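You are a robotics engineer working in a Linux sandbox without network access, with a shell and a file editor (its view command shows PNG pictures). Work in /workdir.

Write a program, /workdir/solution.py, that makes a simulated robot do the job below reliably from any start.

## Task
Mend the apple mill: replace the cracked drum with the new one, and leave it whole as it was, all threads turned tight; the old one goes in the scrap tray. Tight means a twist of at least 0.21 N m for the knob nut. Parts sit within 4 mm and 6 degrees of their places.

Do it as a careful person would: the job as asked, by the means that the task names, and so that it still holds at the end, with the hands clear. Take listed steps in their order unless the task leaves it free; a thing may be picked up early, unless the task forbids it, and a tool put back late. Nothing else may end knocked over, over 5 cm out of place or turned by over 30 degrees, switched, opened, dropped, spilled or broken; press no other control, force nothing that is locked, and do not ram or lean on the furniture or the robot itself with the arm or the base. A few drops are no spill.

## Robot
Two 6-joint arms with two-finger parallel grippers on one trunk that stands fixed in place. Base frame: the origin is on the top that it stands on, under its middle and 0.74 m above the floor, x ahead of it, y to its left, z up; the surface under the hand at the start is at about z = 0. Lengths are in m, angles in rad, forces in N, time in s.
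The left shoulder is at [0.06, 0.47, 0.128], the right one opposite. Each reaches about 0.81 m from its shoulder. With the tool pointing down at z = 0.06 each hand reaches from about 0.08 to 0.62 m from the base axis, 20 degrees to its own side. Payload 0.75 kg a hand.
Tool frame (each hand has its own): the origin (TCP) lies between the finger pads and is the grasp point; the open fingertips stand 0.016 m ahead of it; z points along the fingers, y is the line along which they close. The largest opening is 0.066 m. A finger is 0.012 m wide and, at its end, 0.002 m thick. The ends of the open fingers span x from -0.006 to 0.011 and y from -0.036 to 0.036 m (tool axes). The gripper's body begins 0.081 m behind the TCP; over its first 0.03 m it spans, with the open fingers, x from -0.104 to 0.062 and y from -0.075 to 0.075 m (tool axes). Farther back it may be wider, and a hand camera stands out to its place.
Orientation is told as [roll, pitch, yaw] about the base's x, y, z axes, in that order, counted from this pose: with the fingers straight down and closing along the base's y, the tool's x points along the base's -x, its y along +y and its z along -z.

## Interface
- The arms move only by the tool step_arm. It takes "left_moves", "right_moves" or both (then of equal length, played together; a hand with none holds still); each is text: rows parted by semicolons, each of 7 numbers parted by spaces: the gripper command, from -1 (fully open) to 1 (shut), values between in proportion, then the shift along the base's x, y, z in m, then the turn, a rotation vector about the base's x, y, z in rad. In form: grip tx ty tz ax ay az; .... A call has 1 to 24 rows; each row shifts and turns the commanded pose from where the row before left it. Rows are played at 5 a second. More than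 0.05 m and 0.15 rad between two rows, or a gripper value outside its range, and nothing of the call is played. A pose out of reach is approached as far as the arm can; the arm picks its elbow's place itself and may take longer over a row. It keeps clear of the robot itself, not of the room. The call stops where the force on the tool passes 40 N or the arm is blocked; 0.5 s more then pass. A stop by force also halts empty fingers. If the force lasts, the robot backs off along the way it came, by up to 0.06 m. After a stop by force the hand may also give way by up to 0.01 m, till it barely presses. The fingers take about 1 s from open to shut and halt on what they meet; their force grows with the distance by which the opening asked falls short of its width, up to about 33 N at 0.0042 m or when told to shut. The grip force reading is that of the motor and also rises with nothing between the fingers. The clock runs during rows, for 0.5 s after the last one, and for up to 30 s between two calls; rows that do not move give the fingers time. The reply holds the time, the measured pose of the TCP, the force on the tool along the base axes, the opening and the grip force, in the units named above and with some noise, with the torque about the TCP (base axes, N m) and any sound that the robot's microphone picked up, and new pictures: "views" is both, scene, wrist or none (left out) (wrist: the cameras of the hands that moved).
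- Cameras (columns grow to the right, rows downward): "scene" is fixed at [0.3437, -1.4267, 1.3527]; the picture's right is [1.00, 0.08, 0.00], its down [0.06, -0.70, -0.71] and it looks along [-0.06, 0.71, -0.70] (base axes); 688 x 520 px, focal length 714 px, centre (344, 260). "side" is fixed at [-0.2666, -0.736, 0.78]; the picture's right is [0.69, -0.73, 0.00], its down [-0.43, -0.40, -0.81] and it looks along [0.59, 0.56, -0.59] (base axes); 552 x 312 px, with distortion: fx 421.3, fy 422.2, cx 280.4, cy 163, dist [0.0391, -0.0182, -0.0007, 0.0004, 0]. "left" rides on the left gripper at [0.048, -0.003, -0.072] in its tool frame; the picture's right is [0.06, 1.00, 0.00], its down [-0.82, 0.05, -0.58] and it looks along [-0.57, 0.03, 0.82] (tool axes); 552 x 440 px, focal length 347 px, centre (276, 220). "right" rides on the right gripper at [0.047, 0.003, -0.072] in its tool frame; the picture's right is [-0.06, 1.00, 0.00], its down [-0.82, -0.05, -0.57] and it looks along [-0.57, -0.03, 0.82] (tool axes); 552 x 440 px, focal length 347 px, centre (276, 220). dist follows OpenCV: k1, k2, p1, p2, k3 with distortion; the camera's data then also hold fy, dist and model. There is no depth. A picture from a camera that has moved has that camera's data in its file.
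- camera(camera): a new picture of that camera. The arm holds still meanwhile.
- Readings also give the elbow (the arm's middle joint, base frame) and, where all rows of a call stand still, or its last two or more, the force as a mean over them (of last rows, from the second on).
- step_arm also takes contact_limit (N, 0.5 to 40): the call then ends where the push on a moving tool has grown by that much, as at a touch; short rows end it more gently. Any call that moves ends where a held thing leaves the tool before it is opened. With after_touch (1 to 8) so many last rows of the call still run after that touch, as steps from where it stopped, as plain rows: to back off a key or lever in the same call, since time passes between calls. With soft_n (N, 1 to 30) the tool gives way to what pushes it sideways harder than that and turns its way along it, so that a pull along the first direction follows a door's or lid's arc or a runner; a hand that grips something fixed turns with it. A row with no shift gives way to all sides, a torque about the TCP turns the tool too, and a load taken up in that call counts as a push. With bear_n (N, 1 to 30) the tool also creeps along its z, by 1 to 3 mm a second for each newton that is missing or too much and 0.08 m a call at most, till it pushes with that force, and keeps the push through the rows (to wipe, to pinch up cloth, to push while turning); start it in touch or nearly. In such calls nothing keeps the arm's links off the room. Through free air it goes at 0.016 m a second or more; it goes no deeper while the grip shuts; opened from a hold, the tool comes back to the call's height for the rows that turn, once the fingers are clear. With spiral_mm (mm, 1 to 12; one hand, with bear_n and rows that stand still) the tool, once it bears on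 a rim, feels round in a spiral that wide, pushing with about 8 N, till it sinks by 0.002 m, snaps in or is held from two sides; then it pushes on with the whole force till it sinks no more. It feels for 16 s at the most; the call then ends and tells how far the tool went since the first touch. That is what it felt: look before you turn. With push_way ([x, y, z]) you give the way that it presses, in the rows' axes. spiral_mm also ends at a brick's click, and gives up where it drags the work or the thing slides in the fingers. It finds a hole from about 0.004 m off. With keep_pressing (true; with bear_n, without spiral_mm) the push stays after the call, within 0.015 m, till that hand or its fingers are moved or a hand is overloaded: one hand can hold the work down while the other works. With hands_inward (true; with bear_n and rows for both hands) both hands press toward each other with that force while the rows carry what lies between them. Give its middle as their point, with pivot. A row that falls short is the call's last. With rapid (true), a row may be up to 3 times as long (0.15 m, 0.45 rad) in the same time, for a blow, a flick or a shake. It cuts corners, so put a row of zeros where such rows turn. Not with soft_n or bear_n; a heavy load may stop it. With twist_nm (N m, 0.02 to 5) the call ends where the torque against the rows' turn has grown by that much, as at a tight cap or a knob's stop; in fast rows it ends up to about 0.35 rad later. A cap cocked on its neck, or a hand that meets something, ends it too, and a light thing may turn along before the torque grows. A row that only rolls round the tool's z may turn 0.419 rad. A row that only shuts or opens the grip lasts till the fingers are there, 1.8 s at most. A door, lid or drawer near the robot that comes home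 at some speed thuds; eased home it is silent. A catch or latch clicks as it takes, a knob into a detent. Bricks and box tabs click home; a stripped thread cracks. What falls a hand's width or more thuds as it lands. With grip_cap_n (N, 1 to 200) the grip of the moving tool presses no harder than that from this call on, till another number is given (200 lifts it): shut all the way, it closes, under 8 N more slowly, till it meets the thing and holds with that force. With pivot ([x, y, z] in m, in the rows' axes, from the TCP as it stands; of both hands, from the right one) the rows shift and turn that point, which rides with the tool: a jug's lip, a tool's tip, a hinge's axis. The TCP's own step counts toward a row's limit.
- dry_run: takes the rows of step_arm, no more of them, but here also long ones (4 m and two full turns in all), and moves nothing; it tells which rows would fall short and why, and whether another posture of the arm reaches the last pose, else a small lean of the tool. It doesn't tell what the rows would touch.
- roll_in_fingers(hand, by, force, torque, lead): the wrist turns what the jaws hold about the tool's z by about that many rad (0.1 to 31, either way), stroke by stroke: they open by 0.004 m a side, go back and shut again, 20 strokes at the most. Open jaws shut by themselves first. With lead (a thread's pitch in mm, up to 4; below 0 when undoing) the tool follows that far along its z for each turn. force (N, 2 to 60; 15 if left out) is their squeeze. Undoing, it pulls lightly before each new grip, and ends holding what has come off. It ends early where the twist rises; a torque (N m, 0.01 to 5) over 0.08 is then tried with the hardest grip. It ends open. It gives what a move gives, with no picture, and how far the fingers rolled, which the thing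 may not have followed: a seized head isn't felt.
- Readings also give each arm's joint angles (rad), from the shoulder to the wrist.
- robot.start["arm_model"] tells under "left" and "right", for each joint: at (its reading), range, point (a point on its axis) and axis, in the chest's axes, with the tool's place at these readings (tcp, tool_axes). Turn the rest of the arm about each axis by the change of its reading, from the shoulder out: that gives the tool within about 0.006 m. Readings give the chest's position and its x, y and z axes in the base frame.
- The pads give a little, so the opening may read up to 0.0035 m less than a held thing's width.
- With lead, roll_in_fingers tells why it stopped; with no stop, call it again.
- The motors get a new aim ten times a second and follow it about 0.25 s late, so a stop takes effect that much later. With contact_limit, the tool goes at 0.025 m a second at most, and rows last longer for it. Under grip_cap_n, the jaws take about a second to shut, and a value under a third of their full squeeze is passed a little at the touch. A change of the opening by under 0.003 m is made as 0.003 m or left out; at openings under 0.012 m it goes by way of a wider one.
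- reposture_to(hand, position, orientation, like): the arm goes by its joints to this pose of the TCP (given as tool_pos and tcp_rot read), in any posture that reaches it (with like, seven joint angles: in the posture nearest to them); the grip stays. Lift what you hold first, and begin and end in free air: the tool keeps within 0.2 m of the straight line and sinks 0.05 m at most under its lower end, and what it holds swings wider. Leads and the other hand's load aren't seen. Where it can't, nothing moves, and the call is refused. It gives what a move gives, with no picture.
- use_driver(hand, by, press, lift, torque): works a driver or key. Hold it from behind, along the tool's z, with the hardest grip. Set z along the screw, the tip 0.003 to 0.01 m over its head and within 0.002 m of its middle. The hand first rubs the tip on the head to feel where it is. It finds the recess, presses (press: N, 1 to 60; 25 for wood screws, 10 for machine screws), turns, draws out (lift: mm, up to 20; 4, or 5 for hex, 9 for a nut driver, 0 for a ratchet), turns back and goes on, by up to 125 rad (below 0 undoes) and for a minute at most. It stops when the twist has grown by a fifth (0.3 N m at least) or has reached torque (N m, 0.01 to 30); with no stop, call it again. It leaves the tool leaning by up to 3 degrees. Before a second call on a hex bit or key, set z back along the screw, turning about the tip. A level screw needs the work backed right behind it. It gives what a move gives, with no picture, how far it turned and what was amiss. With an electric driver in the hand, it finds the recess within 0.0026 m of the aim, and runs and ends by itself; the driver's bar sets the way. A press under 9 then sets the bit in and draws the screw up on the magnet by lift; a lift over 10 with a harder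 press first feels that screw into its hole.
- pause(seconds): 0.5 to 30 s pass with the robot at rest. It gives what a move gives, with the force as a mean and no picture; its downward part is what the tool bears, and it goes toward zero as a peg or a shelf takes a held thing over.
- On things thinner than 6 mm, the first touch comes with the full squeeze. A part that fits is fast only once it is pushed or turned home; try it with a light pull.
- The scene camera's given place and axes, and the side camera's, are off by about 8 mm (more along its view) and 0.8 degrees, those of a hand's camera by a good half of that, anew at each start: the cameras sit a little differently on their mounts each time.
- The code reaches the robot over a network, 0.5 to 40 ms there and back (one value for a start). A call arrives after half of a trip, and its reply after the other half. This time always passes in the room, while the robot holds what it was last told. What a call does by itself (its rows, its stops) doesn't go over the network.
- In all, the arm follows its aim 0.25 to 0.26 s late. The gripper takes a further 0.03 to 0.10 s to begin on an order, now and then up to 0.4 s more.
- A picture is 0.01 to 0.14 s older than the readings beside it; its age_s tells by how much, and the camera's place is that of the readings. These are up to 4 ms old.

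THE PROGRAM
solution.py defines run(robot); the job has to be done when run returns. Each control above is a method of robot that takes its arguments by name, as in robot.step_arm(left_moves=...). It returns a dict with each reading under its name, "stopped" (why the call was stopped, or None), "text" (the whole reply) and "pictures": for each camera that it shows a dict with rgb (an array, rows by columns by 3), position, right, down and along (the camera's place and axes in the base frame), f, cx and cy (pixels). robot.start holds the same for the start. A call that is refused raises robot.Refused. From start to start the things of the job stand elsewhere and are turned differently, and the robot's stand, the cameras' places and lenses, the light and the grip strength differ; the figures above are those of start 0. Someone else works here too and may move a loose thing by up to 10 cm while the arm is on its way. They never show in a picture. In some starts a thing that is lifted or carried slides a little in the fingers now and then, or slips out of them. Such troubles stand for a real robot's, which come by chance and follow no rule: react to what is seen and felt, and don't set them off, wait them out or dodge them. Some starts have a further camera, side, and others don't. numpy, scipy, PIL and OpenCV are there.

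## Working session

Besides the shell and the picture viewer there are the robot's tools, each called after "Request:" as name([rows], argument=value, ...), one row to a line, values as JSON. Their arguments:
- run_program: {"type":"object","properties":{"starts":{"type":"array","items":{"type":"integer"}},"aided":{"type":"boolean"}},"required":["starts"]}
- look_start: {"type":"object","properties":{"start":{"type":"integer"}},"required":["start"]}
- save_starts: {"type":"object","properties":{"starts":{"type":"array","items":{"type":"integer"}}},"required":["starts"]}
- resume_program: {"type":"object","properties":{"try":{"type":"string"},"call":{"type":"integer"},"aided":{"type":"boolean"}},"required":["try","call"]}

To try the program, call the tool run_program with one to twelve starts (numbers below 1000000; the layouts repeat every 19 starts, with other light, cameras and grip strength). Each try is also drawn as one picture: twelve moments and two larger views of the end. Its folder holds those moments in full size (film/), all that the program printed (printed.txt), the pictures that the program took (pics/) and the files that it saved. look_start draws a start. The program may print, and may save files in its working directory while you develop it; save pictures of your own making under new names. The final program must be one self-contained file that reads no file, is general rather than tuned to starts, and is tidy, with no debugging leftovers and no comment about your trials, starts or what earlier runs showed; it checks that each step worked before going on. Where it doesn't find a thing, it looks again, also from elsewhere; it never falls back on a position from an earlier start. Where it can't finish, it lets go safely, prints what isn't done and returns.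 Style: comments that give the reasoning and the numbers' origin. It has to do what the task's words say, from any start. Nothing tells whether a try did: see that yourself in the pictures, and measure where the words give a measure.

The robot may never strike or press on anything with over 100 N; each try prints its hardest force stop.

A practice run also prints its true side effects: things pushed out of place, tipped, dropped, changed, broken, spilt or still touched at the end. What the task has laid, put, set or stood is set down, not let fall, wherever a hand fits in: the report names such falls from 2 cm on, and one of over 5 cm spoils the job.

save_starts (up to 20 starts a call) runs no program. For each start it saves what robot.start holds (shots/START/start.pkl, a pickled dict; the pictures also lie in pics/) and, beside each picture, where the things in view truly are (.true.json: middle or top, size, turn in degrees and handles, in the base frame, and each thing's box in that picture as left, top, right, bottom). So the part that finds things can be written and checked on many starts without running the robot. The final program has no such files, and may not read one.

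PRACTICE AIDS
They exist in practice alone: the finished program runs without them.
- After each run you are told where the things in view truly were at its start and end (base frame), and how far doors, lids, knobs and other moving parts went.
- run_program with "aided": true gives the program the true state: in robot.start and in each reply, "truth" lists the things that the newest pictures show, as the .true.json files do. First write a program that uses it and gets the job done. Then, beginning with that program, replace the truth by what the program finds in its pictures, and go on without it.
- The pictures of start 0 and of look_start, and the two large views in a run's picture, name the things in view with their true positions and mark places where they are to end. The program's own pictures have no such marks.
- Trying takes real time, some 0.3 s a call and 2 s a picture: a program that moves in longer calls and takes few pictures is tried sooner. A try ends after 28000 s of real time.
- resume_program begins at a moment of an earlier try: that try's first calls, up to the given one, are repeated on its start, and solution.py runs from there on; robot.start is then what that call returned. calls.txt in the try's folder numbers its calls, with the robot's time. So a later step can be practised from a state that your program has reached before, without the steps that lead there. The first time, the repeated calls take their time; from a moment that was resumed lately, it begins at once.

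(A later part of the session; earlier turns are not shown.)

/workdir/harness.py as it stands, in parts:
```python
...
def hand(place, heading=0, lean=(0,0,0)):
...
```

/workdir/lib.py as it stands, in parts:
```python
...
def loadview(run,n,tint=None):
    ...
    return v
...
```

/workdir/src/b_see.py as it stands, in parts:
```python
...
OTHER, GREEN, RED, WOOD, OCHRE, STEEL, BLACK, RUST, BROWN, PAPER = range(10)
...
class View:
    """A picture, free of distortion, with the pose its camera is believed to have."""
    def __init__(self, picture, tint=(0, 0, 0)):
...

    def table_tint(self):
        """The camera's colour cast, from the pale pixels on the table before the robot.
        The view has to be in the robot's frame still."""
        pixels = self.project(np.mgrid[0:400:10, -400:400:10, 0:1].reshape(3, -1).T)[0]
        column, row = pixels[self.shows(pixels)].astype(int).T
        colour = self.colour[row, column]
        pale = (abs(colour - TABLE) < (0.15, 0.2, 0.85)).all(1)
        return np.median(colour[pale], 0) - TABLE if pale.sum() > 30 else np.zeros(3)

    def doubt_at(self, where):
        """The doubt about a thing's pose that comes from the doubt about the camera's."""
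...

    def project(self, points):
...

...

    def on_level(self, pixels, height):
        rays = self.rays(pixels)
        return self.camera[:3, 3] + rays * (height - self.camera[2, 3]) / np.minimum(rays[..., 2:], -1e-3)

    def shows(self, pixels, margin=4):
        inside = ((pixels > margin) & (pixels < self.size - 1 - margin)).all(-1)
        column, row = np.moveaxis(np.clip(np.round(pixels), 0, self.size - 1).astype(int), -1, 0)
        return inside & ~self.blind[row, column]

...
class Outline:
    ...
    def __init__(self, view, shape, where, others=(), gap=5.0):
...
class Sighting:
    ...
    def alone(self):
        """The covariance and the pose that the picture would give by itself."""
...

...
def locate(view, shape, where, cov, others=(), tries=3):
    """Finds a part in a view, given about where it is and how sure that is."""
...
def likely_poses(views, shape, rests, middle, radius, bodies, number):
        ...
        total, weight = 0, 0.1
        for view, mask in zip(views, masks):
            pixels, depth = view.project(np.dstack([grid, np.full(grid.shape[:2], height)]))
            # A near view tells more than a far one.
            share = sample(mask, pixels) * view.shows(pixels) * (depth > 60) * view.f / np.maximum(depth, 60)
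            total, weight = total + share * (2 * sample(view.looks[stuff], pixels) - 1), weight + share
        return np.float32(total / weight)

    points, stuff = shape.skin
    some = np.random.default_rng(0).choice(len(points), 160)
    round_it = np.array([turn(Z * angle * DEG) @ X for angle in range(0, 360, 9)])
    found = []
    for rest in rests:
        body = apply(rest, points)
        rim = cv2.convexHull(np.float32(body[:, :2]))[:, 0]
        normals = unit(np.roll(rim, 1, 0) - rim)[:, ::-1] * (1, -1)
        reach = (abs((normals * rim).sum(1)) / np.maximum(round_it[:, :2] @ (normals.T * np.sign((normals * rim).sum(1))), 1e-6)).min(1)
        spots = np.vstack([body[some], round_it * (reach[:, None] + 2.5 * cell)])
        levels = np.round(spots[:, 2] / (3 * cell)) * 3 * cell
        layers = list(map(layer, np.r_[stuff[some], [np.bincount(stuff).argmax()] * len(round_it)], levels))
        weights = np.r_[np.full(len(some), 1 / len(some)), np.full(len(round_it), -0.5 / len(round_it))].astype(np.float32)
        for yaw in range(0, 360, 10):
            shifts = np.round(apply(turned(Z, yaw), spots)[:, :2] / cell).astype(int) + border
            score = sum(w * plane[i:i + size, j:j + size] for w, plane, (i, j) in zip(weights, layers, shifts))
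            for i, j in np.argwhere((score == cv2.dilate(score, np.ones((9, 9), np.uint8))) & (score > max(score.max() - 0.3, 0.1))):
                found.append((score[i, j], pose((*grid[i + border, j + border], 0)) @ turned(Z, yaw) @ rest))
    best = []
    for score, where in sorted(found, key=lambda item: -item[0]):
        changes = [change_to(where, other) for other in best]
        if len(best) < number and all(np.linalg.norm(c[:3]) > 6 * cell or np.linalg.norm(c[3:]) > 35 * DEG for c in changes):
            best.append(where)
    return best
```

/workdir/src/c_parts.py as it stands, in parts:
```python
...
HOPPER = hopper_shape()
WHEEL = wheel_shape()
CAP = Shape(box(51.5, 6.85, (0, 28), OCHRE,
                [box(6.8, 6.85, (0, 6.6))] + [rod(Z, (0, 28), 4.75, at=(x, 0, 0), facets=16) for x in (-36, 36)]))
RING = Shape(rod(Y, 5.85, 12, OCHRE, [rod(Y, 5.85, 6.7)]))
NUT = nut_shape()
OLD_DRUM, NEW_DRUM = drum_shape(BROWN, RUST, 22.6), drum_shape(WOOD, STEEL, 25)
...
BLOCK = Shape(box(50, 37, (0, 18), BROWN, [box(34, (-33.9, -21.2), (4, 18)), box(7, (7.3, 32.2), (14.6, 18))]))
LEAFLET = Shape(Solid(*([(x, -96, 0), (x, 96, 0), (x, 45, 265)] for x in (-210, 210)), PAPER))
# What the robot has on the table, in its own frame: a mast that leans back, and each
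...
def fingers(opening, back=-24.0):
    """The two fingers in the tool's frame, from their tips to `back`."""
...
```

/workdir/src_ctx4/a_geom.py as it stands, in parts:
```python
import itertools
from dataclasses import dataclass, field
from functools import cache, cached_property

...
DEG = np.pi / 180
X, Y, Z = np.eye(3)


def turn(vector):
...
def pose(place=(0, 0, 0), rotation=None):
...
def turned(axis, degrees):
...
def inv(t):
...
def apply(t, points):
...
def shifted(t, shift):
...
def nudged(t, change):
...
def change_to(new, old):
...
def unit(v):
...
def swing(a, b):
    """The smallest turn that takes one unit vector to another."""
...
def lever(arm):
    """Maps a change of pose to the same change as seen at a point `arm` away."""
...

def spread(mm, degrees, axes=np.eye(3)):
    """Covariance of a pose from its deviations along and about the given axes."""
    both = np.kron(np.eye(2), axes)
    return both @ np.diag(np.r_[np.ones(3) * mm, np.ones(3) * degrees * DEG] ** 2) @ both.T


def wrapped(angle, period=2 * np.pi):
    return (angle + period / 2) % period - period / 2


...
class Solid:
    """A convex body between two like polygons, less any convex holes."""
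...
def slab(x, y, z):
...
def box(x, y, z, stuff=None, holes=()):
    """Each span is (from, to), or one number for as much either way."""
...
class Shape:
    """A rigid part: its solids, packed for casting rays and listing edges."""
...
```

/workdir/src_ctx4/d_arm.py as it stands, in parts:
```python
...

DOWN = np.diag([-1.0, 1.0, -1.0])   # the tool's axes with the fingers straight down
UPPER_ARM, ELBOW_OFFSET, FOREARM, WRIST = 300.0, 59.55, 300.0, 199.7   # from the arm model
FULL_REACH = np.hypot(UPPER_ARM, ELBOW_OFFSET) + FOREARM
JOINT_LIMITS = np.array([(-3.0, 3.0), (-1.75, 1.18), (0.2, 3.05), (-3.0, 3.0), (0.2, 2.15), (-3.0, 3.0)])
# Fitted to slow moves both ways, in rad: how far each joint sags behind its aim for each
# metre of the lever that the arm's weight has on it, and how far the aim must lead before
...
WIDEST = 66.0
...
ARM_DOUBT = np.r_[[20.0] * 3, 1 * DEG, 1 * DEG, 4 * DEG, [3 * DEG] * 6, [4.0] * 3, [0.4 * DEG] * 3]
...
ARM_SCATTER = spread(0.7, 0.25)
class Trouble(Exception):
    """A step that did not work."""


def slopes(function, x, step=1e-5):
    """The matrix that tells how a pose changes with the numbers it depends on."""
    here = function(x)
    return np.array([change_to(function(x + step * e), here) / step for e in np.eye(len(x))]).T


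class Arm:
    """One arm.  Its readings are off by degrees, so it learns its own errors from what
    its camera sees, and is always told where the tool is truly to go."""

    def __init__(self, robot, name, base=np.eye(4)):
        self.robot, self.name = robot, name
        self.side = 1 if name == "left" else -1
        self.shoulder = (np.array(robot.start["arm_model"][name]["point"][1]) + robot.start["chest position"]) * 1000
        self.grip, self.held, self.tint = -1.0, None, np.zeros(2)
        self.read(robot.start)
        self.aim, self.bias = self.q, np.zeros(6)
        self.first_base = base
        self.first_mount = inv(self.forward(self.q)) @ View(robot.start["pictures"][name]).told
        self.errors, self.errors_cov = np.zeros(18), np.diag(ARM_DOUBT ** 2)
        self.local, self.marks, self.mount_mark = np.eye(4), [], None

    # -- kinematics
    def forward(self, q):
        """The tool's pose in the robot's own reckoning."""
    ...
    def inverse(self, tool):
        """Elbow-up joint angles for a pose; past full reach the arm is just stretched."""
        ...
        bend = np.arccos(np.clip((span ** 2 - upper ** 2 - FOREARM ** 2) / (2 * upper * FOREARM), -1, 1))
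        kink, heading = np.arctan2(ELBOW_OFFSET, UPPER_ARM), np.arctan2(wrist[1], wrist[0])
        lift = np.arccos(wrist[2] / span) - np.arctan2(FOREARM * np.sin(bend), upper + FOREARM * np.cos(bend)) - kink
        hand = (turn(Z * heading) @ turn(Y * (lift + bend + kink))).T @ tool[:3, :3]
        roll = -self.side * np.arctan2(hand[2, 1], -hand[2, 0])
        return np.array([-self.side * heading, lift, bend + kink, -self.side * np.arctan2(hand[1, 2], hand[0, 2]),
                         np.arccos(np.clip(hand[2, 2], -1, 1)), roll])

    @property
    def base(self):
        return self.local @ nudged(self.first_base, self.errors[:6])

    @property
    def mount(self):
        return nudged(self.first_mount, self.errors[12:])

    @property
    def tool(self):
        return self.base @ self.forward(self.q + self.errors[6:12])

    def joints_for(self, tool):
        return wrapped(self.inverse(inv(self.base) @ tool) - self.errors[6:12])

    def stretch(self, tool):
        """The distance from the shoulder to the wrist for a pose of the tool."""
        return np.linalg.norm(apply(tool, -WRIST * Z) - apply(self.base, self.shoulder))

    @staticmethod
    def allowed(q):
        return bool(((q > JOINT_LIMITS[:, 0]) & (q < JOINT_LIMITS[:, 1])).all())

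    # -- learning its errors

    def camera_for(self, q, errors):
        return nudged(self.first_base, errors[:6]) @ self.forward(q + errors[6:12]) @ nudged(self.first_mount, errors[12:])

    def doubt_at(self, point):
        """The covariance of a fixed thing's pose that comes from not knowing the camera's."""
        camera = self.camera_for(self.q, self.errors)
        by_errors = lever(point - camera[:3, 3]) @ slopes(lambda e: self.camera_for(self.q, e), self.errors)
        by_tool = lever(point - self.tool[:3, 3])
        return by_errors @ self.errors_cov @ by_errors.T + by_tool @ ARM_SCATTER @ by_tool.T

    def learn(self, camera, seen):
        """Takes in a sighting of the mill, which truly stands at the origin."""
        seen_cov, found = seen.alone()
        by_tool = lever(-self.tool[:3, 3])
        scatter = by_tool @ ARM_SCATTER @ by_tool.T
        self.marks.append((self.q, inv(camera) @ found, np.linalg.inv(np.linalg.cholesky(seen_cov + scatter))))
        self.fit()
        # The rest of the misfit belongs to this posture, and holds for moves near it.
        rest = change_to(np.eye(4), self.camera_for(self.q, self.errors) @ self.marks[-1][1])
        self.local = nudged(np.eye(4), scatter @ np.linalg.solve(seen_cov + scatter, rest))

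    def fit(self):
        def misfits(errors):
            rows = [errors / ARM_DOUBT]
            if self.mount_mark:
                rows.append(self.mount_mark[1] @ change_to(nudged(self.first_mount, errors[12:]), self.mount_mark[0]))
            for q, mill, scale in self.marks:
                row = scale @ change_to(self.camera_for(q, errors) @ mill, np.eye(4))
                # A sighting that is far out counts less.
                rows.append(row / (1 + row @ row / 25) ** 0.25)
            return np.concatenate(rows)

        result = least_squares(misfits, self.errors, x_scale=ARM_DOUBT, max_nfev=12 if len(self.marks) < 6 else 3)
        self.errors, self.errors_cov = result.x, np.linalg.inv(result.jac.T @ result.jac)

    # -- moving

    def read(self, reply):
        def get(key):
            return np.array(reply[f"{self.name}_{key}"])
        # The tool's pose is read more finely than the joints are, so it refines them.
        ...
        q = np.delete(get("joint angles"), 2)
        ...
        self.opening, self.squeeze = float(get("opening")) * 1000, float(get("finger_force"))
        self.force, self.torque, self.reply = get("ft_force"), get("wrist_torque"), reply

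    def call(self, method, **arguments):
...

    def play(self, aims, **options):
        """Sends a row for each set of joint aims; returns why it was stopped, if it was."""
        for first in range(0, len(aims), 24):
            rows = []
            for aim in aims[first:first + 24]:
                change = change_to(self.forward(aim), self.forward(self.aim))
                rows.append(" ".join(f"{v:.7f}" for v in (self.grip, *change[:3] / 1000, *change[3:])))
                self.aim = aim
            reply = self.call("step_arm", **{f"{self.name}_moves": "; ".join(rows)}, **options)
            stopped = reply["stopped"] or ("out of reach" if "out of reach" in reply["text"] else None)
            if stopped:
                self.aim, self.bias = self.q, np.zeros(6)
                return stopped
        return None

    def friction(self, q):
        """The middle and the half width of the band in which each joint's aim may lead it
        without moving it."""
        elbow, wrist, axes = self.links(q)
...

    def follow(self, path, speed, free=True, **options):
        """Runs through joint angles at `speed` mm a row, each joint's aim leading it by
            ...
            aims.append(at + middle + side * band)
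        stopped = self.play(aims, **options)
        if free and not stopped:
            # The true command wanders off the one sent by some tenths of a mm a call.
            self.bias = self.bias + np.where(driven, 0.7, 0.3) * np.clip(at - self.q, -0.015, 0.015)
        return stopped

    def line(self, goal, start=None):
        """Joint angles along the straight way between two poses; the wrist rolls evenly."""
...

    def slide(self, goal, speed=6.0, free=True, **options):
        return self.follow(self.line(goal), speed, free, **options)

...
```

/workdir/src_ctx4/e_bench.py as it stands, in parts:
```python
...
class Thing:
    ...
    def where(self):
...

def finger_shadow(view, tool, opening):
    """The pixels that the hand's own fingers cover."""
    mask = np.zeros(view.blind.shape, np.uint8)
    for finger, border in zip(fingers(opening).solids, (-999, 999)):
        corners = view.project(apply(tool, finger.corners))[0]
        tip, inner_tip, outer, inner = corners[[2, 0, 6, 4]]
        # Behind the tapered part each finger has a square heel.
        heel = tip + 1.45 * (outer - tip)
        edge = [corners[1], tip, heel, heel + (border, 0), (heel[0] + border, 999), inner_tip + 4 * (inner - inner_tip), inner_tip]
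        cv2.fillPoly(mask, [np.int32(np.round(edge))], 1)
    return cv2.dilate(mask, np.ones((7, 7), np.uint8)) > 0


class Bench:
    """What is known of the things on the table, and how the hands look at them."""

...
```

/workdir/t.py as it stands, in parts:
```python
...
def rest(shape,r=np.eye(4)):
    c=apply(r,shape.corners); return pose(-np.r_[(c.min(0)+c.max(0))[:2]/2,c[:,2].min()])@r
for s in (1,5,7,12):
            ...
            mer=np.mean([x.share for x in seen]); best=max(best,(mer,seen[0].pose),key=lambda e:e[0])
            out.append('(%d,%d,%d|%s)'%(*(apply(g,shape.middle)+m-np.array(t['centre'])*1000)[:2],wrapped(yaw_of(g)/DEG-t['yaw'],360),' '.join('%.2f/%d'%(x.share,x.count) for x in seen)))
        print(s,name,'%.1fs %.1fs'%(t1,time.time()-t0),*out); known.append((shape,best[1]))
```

View /workdir/v/a.png

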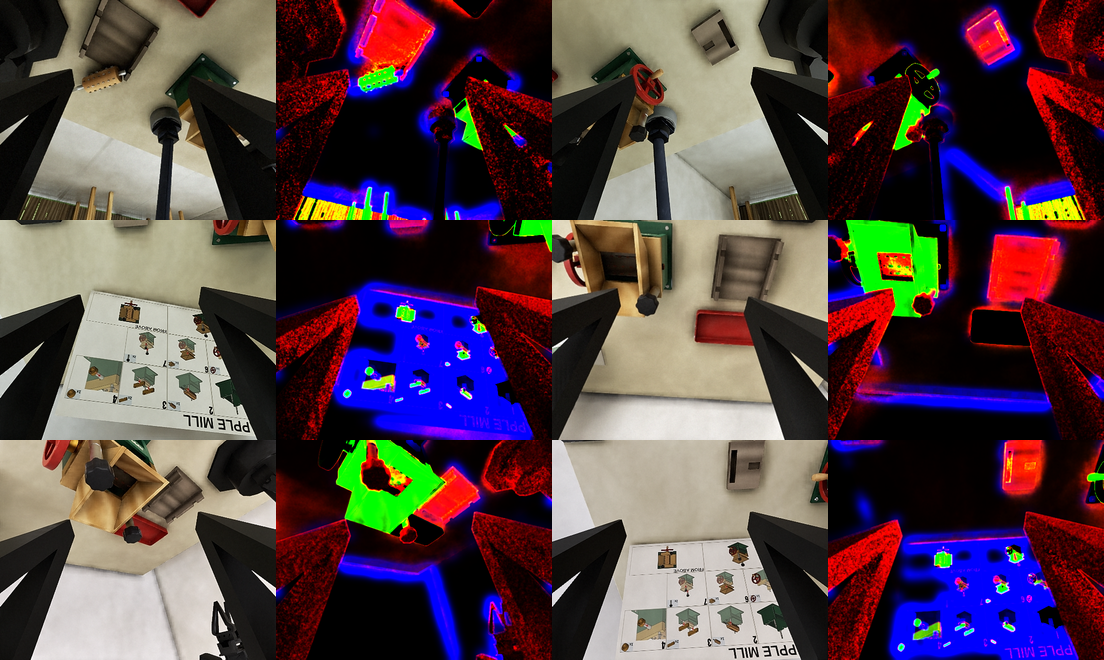

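```bash
cd /workdir; python3 - <<'E'
p='src/b_see.py'; s=open(p).read()
a=s.index("    points, stuff = shape.skin\n    some ="); b=s.index("        for yaw in range(0, 360, 10):")
s=s[:a]+'''    points, stuff = shape.skin
    rng, found = np.random.default_rng(0), []
    on_it = rng.choice(len(points), 160)
    weights = np.float32([1 / 160] * 160 + [-0.6 / 80] * 80)
    for rest in rests:
        body = apply(rest, points)
        footprint = cv2.convexHull(np.float32(body[:, :2]))
        beside = rng.choice(body, 3000) + unit(rng.normal(size=(3000, 3)) * (1, 1, 0)) * 5 * cell
        beside = [p for p in beside if cv2.pointPolygonTest(footprint, p[:2], True) < -2 * cell]
        spots = np.vstack([body[on_it], rng.choice(beside, 80)])
        levels = np.round(spots[:, 2] / (3 * cell)) * 3 * cell
        layers = list(map(layer, np.r_[stuff[on_it], [np.bincount(stuff).argmax()] * 80], levels))
'''+s[b:]
open(p,'w').write(s)
p='src/c_parts.py'; s=open(p).read()
s=s.replace("LEAFLET = Shape(Solid(*([(x, -96, 0), (x, 96, 0), (x, 45, 265)] for x in (-210, 210)), PAPER))","LEAFLET = Shape(Solid(slab((-210, 210), (-96, -93), 0), slab((-210, 210), (45, 48), 265), PAPER))")
open(p,'w').write(s)
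E
cat > dev_sv.py <<'E'
from lib import *
from mont import mont
def survey(s):
    d=pickle.load(open(f'/workdir/runs/032_start{s}/survey.pkl','rb')); vs=[]; ts={}
    for n,c in d['cams'].items():
        v=loadview(f'032_start{s}',n,(0,0,0)); v.camera=pose(d['m'])@c; t=v.table_tint(); a=v.d['arm']
        ts[a]=ts.get(a,[])+[t]
        v=loadview(f'032_start{s}',n,np.mean(ts[a],0)); v.camera=c; v.doubt=spread(2,.5); v.t=t; vs.append(v)
    return d,vs
E
sed -i 's/return pose(-np.r_\[(c.min(0)+c.max(0))\[:2\]\/2,c\[:,2\].min()\])@r/return pose(-Z*c[:,2].min())@r/; s/(apply(g,shape.middle)+m/(apply(g,shape.middle*(shape is not LEAFLET))+m/' t.py; python3 t.py
```

```text
1 scrap tray 0.3s 2.2s (4,-1,-90|0.71/120 0.64/117) (4,-1,90|0.70/118 0.65/118) (-7,-7,-50|0.13/23 0.15/24) (11,10,130|0.12/21 0.11/19)
1 leaflet 0.6s 2.2s (-20,0,-3|0.75/177 0.79/122) (-10,-70,6|0.54/108 0.47/62) (-30,10,-153|0.27/40 0.17/14) (60,90,-123|0.12/30 0.19/24)
1 drum stand 0.5s 1.7s (1,0,96|0.80/147 0.82/90) (7,-5,-93|0.81/149 0.81/89) (12,4,-4|0.39/73 0.53/52) (-3,0,56|0.19/40 0.28/38)
1 slotted block 1.1s 2.3s (5,3,100|0.79/61 0.77/56) (5,3,-90|0.54/50 0.45/39) (17,-6,-10|0.31/28 0.54/29) (21,15,0|0.32/24 0.26/17)
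1 new drum 2.5s 4.1s (27,27,-82|0.54/120 0.54/122) (-2,5,98|0.69/157 0.71/150) (13,42,-42|0.22/39 0.21/42) (-4,12,-92|0.54/117 0.48/108)
5 scrap tray 0.3s 1.7s (5,0,-90|0.65/149 0.70/94) (5,6,90|0.65/149 0.69/92) (-7,0,-50|0.10/23 0.17/21) (11,12,130|0.10/22 0.16/20)
5 leaflet 0.6s 2.2s (-19,15,0|0.73/189 0.67/97) (-29,55,130|0.17/46 0.22/48) (-89,65,140|0.16/44 0.29/17) (-9,5,-40|0.15/41 0.11/31)
5 drum stand 0.5s 2.1s (-3,5,-180|0.60/151 0.65/88) (6,-4,-90|0.86/207 0.90/127) (1,0,90|0.85/207 0.90/125) (-3,5,0|0.60/150 0.64/88)
5 slotted block 1.1s 2.1s (2,4,-90|0.59/58 0.73/96) (2,4,90|0.82/80 0.89/118) (-10,10,-180|0.33/43 0.37/32) (21,7,-10|0.33/40 0.41/45)
5 new drum 1.7s 3.4s (20,28,-85|0.65/143 0.52/105) (0,0,85|0.80/147 0.71/142) (0,39,-45|0.22/49 0.23/42) (32,31,35|0.20/51 0.16/37)
7 scrap tray 0.4s 2.1s (4,-1,-90|0.60/117 0.59/72) (4,5,90|0.60/117 0.61/75) (-8,-7,-50|0.11/22 0.15/21) (10,11,130|0.11/20 0.12/17)
7 leaflet 0.6s 2.3s (6,-10,-26|0.38/85 0.42/103) (26,10,174|0.71/152 0.82/123) (-54,0,164|0.47/97 0.37/63) (46,-50,-86|0.14/35 0.15/28)
7 drum stand 0.5s 1.6s (5,12,7|0.40/78 0.40/52) (0,-2,-92|0.84/169 0.80/99) (0,2,88|0.85/171 0.82/103) (5,7,-172|0.41/79 0.38/50)
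7 slotted block 1.0s 1.8s (-1,3,-90|0.69/74 0.67/42) (-1,3,90|0.89/101 0.83/49) (17,12,-10|0.46/50 0.46/28) (-7,12,-50|0.19/21 0.29/15)
7 new drum 1.9s 3.2s (-5,1,94|0.66/125 0.70/110) (23,-19,-86|0.47/91 0.58/96) (2,1,-106|0.48/90 0.59/93) (-1,0,54|0.24/49 0.27/45)
12 scrap tray 0.3s 1.6s (5,-1,-90|0.62/135 0.58/73) (5,4,90|0.62/135 0.70/90) (0,-7,-50|0.12/23 0.12/16) (17,10,130|0.13/24 0.11/17)
12 leaflet 0.6s 2.5s (-9,-9,5|0.83/205 0.74/106) (11,1,-145|0.27/27 0.25/30) (-59,-29,-145|0.24/43 0.16/23) (-39,61,15|0.36/86 0.16/42)
12 drum stand 0.5s 2.3s (-3,4,-180|0.63/155 0.64/79) (1,29,90|0.92/190 0.83/63) (1,-1,-90|0.92/192 0.88/120) (-3,4,0|0.62/155 0.64/81)
12 slotted block 1.5s 2.2s (2,3,-90|0.66/100 0.72/34) (5,6,90|0.85/114 0.76/39) (21,3,-20|0.21/22 0.38/16) (-10,-6,-180|0.45/65 0.59/26)
12 new drum 2.3s 4.2s (3,-2,94|0.68/173 0.73/157) (7,34,-96|0.51/127 0.53/107) (-8,30,-56|0.22/54 0.20/49) (-11,20,54|0.18/51 0.25/43)
```

```bash
cd /workdir; python3 - <<'E'
p='src/a_geom.py'; s=open(p).read()
s=s.replace("from dataclasses import dataclass, field\n","from dataclasses import dataclass\n")
s=s.replace("X, Y, Z = np.eye(3)\n","X, Y, Z = np.eye(3)\nSAME = np.eye(4)\n")
s=s.replace('''def wrapped(''','''def carried(cov, where, about=None):
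    """A covariance given in a pose's own axes, as it holds for that pose in the base axes,
    or for a pose `about` that is fast with it."""
    both = np.kron(np.eye(2), where[:3, :3])
    if about is not None:
        both = lever(about[:3, 3] - where[:3, 3]) @ both
    return both @ cov @ both.T


def apart(a, b):
    """The distance (mm) and the angle (degrees) between two poses."""
    change = change_to(a, b)
    return np.linalg.norm(change[:3]), np.linalg.norm(change[3:]) / DEG


def wrapped(''')
s=s.replace('''def spread(mm, degrees, axes=np.eye(3)):
    """Covariance of a pose from its deviations along and about the given axes."""
    both = np.kron(np.eye(2), axes)
    return both @ np.diag(np.r_[np.ones(3) * mm, np.ones(3) * degrees * DEG] ** 2) @ both.T''','''def spread(mm, degrees):
    """Covariance of a pose from its deviations along and about the axes."""
    return np.diag(np.r_[np.ones(3) * mm, np.ones(3) * degrees * DEG] ** 2)''')
open(p,'w').write(s)

p='src/b_see.py'; s=open(p).read()
s=s.replace('''    def table_tint(self):
        """The camera's colour cast, from the pale pixels on the table before the robot.
        The view has to be in the robot's frame still."""
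        pixels = self.project(np.mgrid[0:400:10, -400:400:10, 0:1].reshape(3, -1).T)[0]''','''    def table_tint(self, base=SAME):
        """What is left of the camera's colour cast, by the pale pixels on the table before the robot."""
        pixels = self.project(apply(base, np.mgrid[0:400:10, -400:400:10, 0:1].reshape(3, -1).T))[0]''')
a=s.index("    def on_level("); b=s.index("    def shows(")
s=s[:a]+s[b:]
s=s.replace("changes = [change_to(where, other) for other in best]\n        if len(best) < number and all(np.linalg.norm(c[:3]) > 6 * cell or np.linalg.norm(c[3:]) > 35 * DEG for c in changes):",
 "if len(best) < number and all(np.greater(apart(where, other), (6 * cell, 35)).any() for other in best):")
open(p,'w').write(s)

p='src/c_parts.py'; s=open(p).read()
s+='''

@cache
def hand_solids(opening):
    """The whole hand: the fingers, the body as the task gives it, and the two cameras' cases."""
    return (*fingers(opening, -81).solids, box((-104, 62), 75, (-111, -81)), box((-125, 62), 75, (-200, -111)),
            box((32, 64), 20, (-95, -62)))


# ------------------------------------------------------------------ how they are handled

DOWN = np.diag([-1.0, 1.0, -1.0])   # the tool's axes with the fingers straight down


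def above(place, heading=0):
    """The tool pointing down; at heading 0 it closes along y, with its camera on the -x side."""
    return pose(place) @ turned(Z, heading) @ pose(rotation=DOWN)


def turns(axis, step, end=360):
    return [turned(axis, angle) for angle in np.arange(0, end, step)]


def grasps(tools, leans, pinch=(2.5, 0, 0)):
    """Ways to put the tool's point `pinch` where one of `tools` is, with the camera on either
    side, leaning about the line along which the fingers close.  The pads' middle lies
    2.5 mm off the TCP."""
    return [tool @ side @ turned(Y, lean) @ pose(np.negative(pinch))
            for tool in tools for side in turns(Z, 180) for lean in leans]


@dataclass(eq=False)
class Kind:
    shape: Shape
    downs: tuple = (-Z,)        # what may point down when it lies on the table; the first is wanted
    spins: tuple = (SAME,)      # turns that leave it so alike that only a close look tells
    twins: tuple = (SAME,)      # turns that change nothing
    grasps: tuple = ()          # the tool's poses in its frame
    opening: float = 0.0        # of the fingers as they come and go
    width: tuple = (0, 0)       # what the opening reads when it is held
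    tip: tuple = (0, 0, 0)      # the point of it that goes into its seat first
    axis: tuple = (0, 0, 0)     # about which it may roll in the fingers

    @cached_property
    def rests(self):
        upright = [pose(rotation=turn(swing(unit(down), -Z) if down[2] < 0.99 else np.pi * Y)) for down in self.downs]
        return [shifted(t, -apply(t, self.shape.corners)[:, 2].min() * Z) for t in upright]


# The nut is held on two lobes a side, with the fingertips 5 mm below its head: lower, they
# would brush the hopper.
NUT_KIND = Kind(NUT, twins=turns(Z, 45), spins=turns(Z, 15, 45), opening=46, width=(27, 34), axis=Z,
                grasps=grasps([above(71 * Z, 22.5 + 45 * k) for k in range(4)], [0], (0, 0, 0)))
# The hopper is too wide for the fingers, so it is taken by one of its two upright walls.
HOPPER_KIND = Kind(HOPPER, opening=26, width=(3, 8),
                   grasps=grasps([above((0, y, 48)) for y in (-42.85, 42.85)], (0, -15, 15, -30, 30)))
# The wheel is taken by its rim, with its middle so far off the tool's axis that the camera
# sees both ends of the rim.
WHEEL_KIND = Kind(WHEEL, opening=36, width=(9, 14), tip=(0, 9.8, 0),
                  grasps=grasps([turned(Y, angle) @ above((0, 0, 0)) for angle in range(-120, 121, 15)], [0], (-12.4, 0, 46.3)))
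# The ring is taken by the fingertips, leaning so that the camera looks into its bore.
RING_KIND = Kind(RING, twins=[flip @ roll for flip in turns(Z, 180) for roll in turns(Y, 15)], opening=38, width=(20, 26),
                 grasps=grasps([roll @ above((0, 0, 0), 90) for roll in turns(Y, 15)], (-20, -30), (-1, 0, 11)), axis=Y)
# A cap is taken by the fingertips and toward its stud, where the drum leaves room for a finger.
CAP_KIND = Kind(CAP, opening=27, width=(11, 16), tip=(36, 0, 0),
                grasps=grasps([above((21, 0, 24))], (0, -15, 15, -30, 30), (3.3, 0, 12)))
OLD_DRUM_KIND, NEW_DRUM_KIND = (
    Kind(shape, twins=turns(Y, 90), spins=[flip @ roll for flip in turns(Z, 180) for roll in turns(Y, 15, 90)],
         opening=64, width=(42, 51), axis=Y,
         grasps=grasps([roll @ above((0, -4, 0), 90) for roll in turns(Y, 15)], (0, -15, 15, -30, 30), (2.5, 0, 9)))
    for shape in (OLD_DRUM, NEW_DRUM))
'''
open(p,'w').write(s)

p='src/d_arm.py'; s=open(p).read()
s=s.replace("DOWN = np.diag([-1.0, 1.0, -1.0])   # the tool's axes with the fingers straight down\n","")
s=s.replace("FULL_REACH = np.hypot(UPPER_ARM, ELBOW_OFFSET) + FOREARM\n","")
s=s.replace("(0.2, 3.05), (-3.0, 3.0), (0.2, 2.15), (-3.0, 3.0)])\n","""(0.32, 3.05), (-3.0, 3.0), (0.2, 2.15), (-3.0, 3.0)])
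# The elbow reads 0.2 when the arm is straight; the robot follows well only from 13 degrees more.
LEAST_BEND = 0.42
""")
s=s.replace('''    """A step that did not work."""

''','''    """A step that did not work."""


class Stopped(Trouble):
    """A move that the robot ended early."""

''')
s=s.replace("def __init__(self, robot, name, base=np.eye(4)):","def __init__(self, robot, name):")
s=s.replace('''        self.grip, self.held, self.tint = -1.0, None, np.zeros(2)
''','''        self.grip, self.held = -1.0, None
''')
s=s.replace('''        self.first_base = base
        self.first_mount = inv(self.forward(self.q)) @ View(robot.start["pictures"][name]).told
        self.errors, self.errors_cov = np.zeros(18), np.diag(ARM_DOUBT ** 2)
        self.local, self.marks, self.mount_mark = np.eye(4), [], None
''','''        view = View(robot.start["pictures"][name])
        self.first_mount, self.tint, self.mount_mark = inv(self.forward(self.q)) @ view.camera, view.table_tint(), None
        self.begin(SAME)

    def begin(self, base):
        """Forgets what it has learnt, and takes the robot to stand at about this pose."""
        self.first_base, self.local, self.marks = base, SAME, []
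        self.errors, self.errors_cov = np.zeros(18), np.diag(ARM_DOUBT ** 2)
''')
a=s.index("    @property\n    def tool(self):"); b=s.index("    def learn(")
s=s[:a]+'''    @property
    def tool(self):
        return self.tool_at(self.q)

    def tool_at(self, q):
        return self.base @ self.forward(q + self.errors[6:12])

    def joints_for(self, tool):
        return wrapped(self.inverse(inv(self.base) @ tool) - self.errors[6:12])

    @staticmethod
    def allowed(q):
        return bool(((q > JOINT_LIMITS[:, 0]) & (q < JOINT_LIMITS[:, 1])).all())

    def effort(self, tool):
        """How awkward a pose is: nothing with the elbow well bent, the tool upright and the
        wrist far from its stops; infinite out of reach."""
        if tool[2, 2] > -0.3:
            return np.inf
        q = self.joints_for(tool)
        if not self.allowed(q) or q[2] < LEAST_BEND or abs(q[5]) > 2.9:
            return np.inf
        awkward = (1.2 - q[2]) / 0.35, (q[2] - 2.3) / 0.3, np.arccos(min(-tool[2, 2], 1)) / (25 * DEG), (abs(q[5]) - 2.4) / 0.4
        return float((np.maximum(awkward, 0) ** 2).sum())

    def within_reach(self, tool):
        """The pose, leaning outward as far as it takes to reach it.  It leans about the tip of
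        what the hand holds, so that this stays where it was meant to be."""
        pivot = apply(tool @ self.held.pose, self.held.kind.tip) if self.held else tool[:3, 3]
        across = unit(np.cross(pivot - apply(self.base, self.shoulder), Z))
        for lean in range(0, 50, 2):
            leaning = pose(pivot) @ turned(across, lean) @ shifted(tool, -pivot)
            q = self.joints_for(leaning)
            if q[2] > LEAST_BEND + 0.08 and q[4] < JOINT_LIMITS[4, 1] - 0.05:
                break
        return leaning

    # -- learning its errors

    def camera_for(self, q, errors):
        return nudged(self.first_base, errors[:6]) @ self.forward(q + errors[6:12]) @ nudged(self.first_mount, errors[12:])

    def place_camera(self, view):
        """Gives one of its views the camera's pose, and the doubt about it, as known by now."""
        tool = self.tool_at(view.joints)
        by_errors = slopes(lambda errors: self.camera_for(view.joints, errors), self.errors)
        view.camera = tool @ self.mount
        view.doubt = by_errors @ self.errors_cov @ by_errors.T + carried(ARM_SCATTER, tool, view.camera)

    def look(self):
        self.play([self.aim], views="wrist")
        view = View(self.reply["pictures"][self.name], self.tint)
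        view.joints = self.q
        self.place_camera(view)
        view.blind = finger_shadow(view, self.tool, self.opening)
        return view

    def seat_camera(self):
        """The fingers show in every picture, which tells how the camera sits on the hand."""
        view = View(self.reply["pictures"][self.name], self.tint)
        view.camera, view.doubt = self.first_mount, np.diag(ARM_DOUBT[12:] ** 2)
        cov, found = locate(view, fingers(self.opening), SAME, view.doubt_at(SAME)).alone()
        cov = carried(cov + spread(0.2, 0.4), SAME, self.first_mount)
        self.mount_mark = inv(found) @ self.first_mount, np.linalg.inv(np.linalg.cholesky(cov))
        self.fit()

'''+s[b:]
a=s.index("    def learn("); b=s.index("    def fit(")
s=s[:a]+'''    def learn(self, view, seen):
        """Takes in a sighting of the mill, which truly stands at the origin."""
        seen_cov, found = seen.alone()
        scatter = carried(ARM_SCATTER, self.tool_at(view.joints), SAME)
        # Sightings from one posture err alike, so a new one takes the place of its nearest.
        gaps = [np.linalg.norm(q - view.joints) for q, _, _ in self.marks]
        if gaps and (min(gaps) < 0.04 or len(gaps) >= 30):
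            del self.marks[np.argmin(gaps)]
        self.marks.append((view.joints, inv(view.camera) @ found, np.linalg.inv(np.linalg.cholesky(seen_cov + scatter))))
        self.fit()
        # The rest of the misfit belongs to this posture, and holds for moves near it.
        rest = change_to(SAME, self.camera_for(view.joints, self.errors) @ self.marks[-1][1])
        self.local = nudged(SAME, scatter @ np.linalg.solve(seen_cov + scatter, rest))
        self.place_camera(view)

'''+s[b:]
s=s.replace("@ mill, np.eye(4))","@ mill, SAME)")
s=s.replace('''        self.force, self.torque, self.reply = get("ft_force"), get("wrist_torque"), reply''','''        self.force, self.torque, self.reply = get("ft_force"), get("wrist_torque"), reply''')
a=s.index("    def play("); b=s.index("    def friction(")
s=s[:a]+'''    def play(self, aims, **options):
        """Sends a row for each set of joint aims."""
        for first in range(0, len(aims), 24):
            rows = []
            for aim in aims[first:first + 24]:
                change = change_to(self.forward(aim), self.forward(self.aim))
                rows.append(" ".join(f"{v:.7f}" for v in (self.grip, *change[:3] / 1000, *change[3:])))
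                self.aim = aim
            reply = self.call("step_arm", **{f"{self.name}_moves": "; ".join(rows)}, **options)
            stopped = reply["stopped"] or ("out of reach" if "out of reach" in reply["text"] else None)
            if stopped:
                self.aim, self.bias = self.q, np.zeros(6)
            if self.held and self.opening < 0.6 * self.held.kind.width[0]:
                raise Trouble(f"the {self.held.name} has slipped out of the fingers")
            if stopped:
                raise Stopped(f"the {self.name} arm stopped: {stopped}")

'''+s[b:]
s=s.replace('''        stopped = self.play(aims, **options)
        if free and not stopped:''','''        self.play(aims, **options)
        if free:''').replace('''-0.015, 0.015)
        return stopped
''','''-0.015, 0.015)
''')
a=s.index("    def slide(")
s=s[:a]+'''    def slide(self, goal, speed=6.0, free=True):
        self.follow(self.line(goal), speed, free)

    def settle(self, goal, way, within, point=(0, 0, 16), tries=5):
        """Brings a point of the tool to within so many mm of the line that runs through its goal
        along `way`.  A joint at rest sticks and then jumps, so each try backs off 4 mm
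        and comes in moving."""
        for attempt in range(tries):
            miss = change_to(goal @ pose(point), self.tool @ pose(point))
            along = miss[:3] @ way
            near = np.linalg.norm(miss[:3] - along * way) < within and abs(along) < 1.5 and np.linalg.norm(miss[3:]) < 0.8 * DEG
            if near or attempt > 1 and along > 3:
                return
            self.follow([self.joints_for(shifted(goal, -4 * way)), self.joints_for(goal)], 2)

    def open_to(self, opening, **options):
        self.grip = float(np.clip(1 - 2 * opening / WIDEST, -1, 1))
        self.play([self.aim], **options)
'''
s=s.replace('''class Arm:
''','''def finger_shadow(view, tool, opening):
    """The pixels that the hand's own fingers cover."""
    mask = np.zeros(view.blind.shape, np.uint8)
    for finger, border in zip(fingers(opening).solids, (-999, 999)):
        corners = view.project(apply(tool, finger.corners))[0]
        tip, inner_tip, outer, inner = corners[[2, 0, 6, 4]]
        # Behind the tapered part each finger has a square heel.
        heel = tip + 1.45 * (outer - tip)
        edge = [corners[1], tip, heel, heel + (border, 0), (heel[0] + border, 999), inner_tip + 4 * (inner - inner_tip), inner_tip]
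        cv2.fillPoly(mask, [np.int32(np.round(edge))], 1)
    return cv2.dilate(mask, np.ones((7, 7), np.uint8)) > 0


class Arm:
''')
open(p,'w').write(s)
E
python3 - <<'E'
import os; os.chdir('/workdir'); os.rename('src/e_bench.py','/workdir/old_e_bench.py')
from lib import *
# ring grasp check against the tried one
g=pose(rotation=turn(np.array([20,0,0])*DEG)@turn(Z*90*DEG)@DOWN)@pose((1,0,-11))
print(min(apart(g,h) for h in RING_KIND.grasps), len(RING_KIND.grasps))
print(RING_KIND.grasps[0], g)
print(WHEEL_KIND.grasps[16], CAP_KIND.grasps[0], CAP_KIND.grasps[5], NEW_DRUM_KIND.grasps[0], NEW_DRUM_KIND.rests)
E
```

```text
(np.float64(2.2667686862625937e-16), np.float64(1.2184387829091866e-15)) 96
[[-0.   -1.    0.   -0.  ]
 [-0.94  0.    0.34 -4.7 ]
 [-0.34  0.   -0.94  9.99]
 [ 0.    0.    0.    1.  ]] [[-0.   -1.    0.   -0.  ]
 [-0.94  0.    0.34 -4.7 ]
 [-0.34  0.   -0.94  9.99]
 [ 0.    0.    0.    1.  ]]
[[ -1.    0.    0.  -12.4]
 [  0.    1.    0.    0. ]
 [  0.    0.   -1.   46.3]
 [  0.    0.    0.    1. ]] [[-1.   0.   0.  24.3]
 [ 0.   1.   0.   0. ]
 [ 0.   0.  -1.  36. ]
 [ 0.   0.   0.   1. ]] [[ 1.   0.   0.  17.7]
 [ 0.  -1.   0.  -0. ]
 [ 0.   0.  -1.  36. ]
 [ 0.   0.   0.   1. ]] [[-0.  -1.   0.   0. ]
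 [-1.   0.   0.  -1.5]
 [ 0.   0.  -1.   9. ]
 [ 0.   0.   0.   1. ]] [array([[ 1.,  0.,  0.,  0.],
       [ 0.,  1.,  0.,  0.],
       [ 0.,  0.,  1., 25.],
       [ 0.,  0.,  0.,  1.]])]
```

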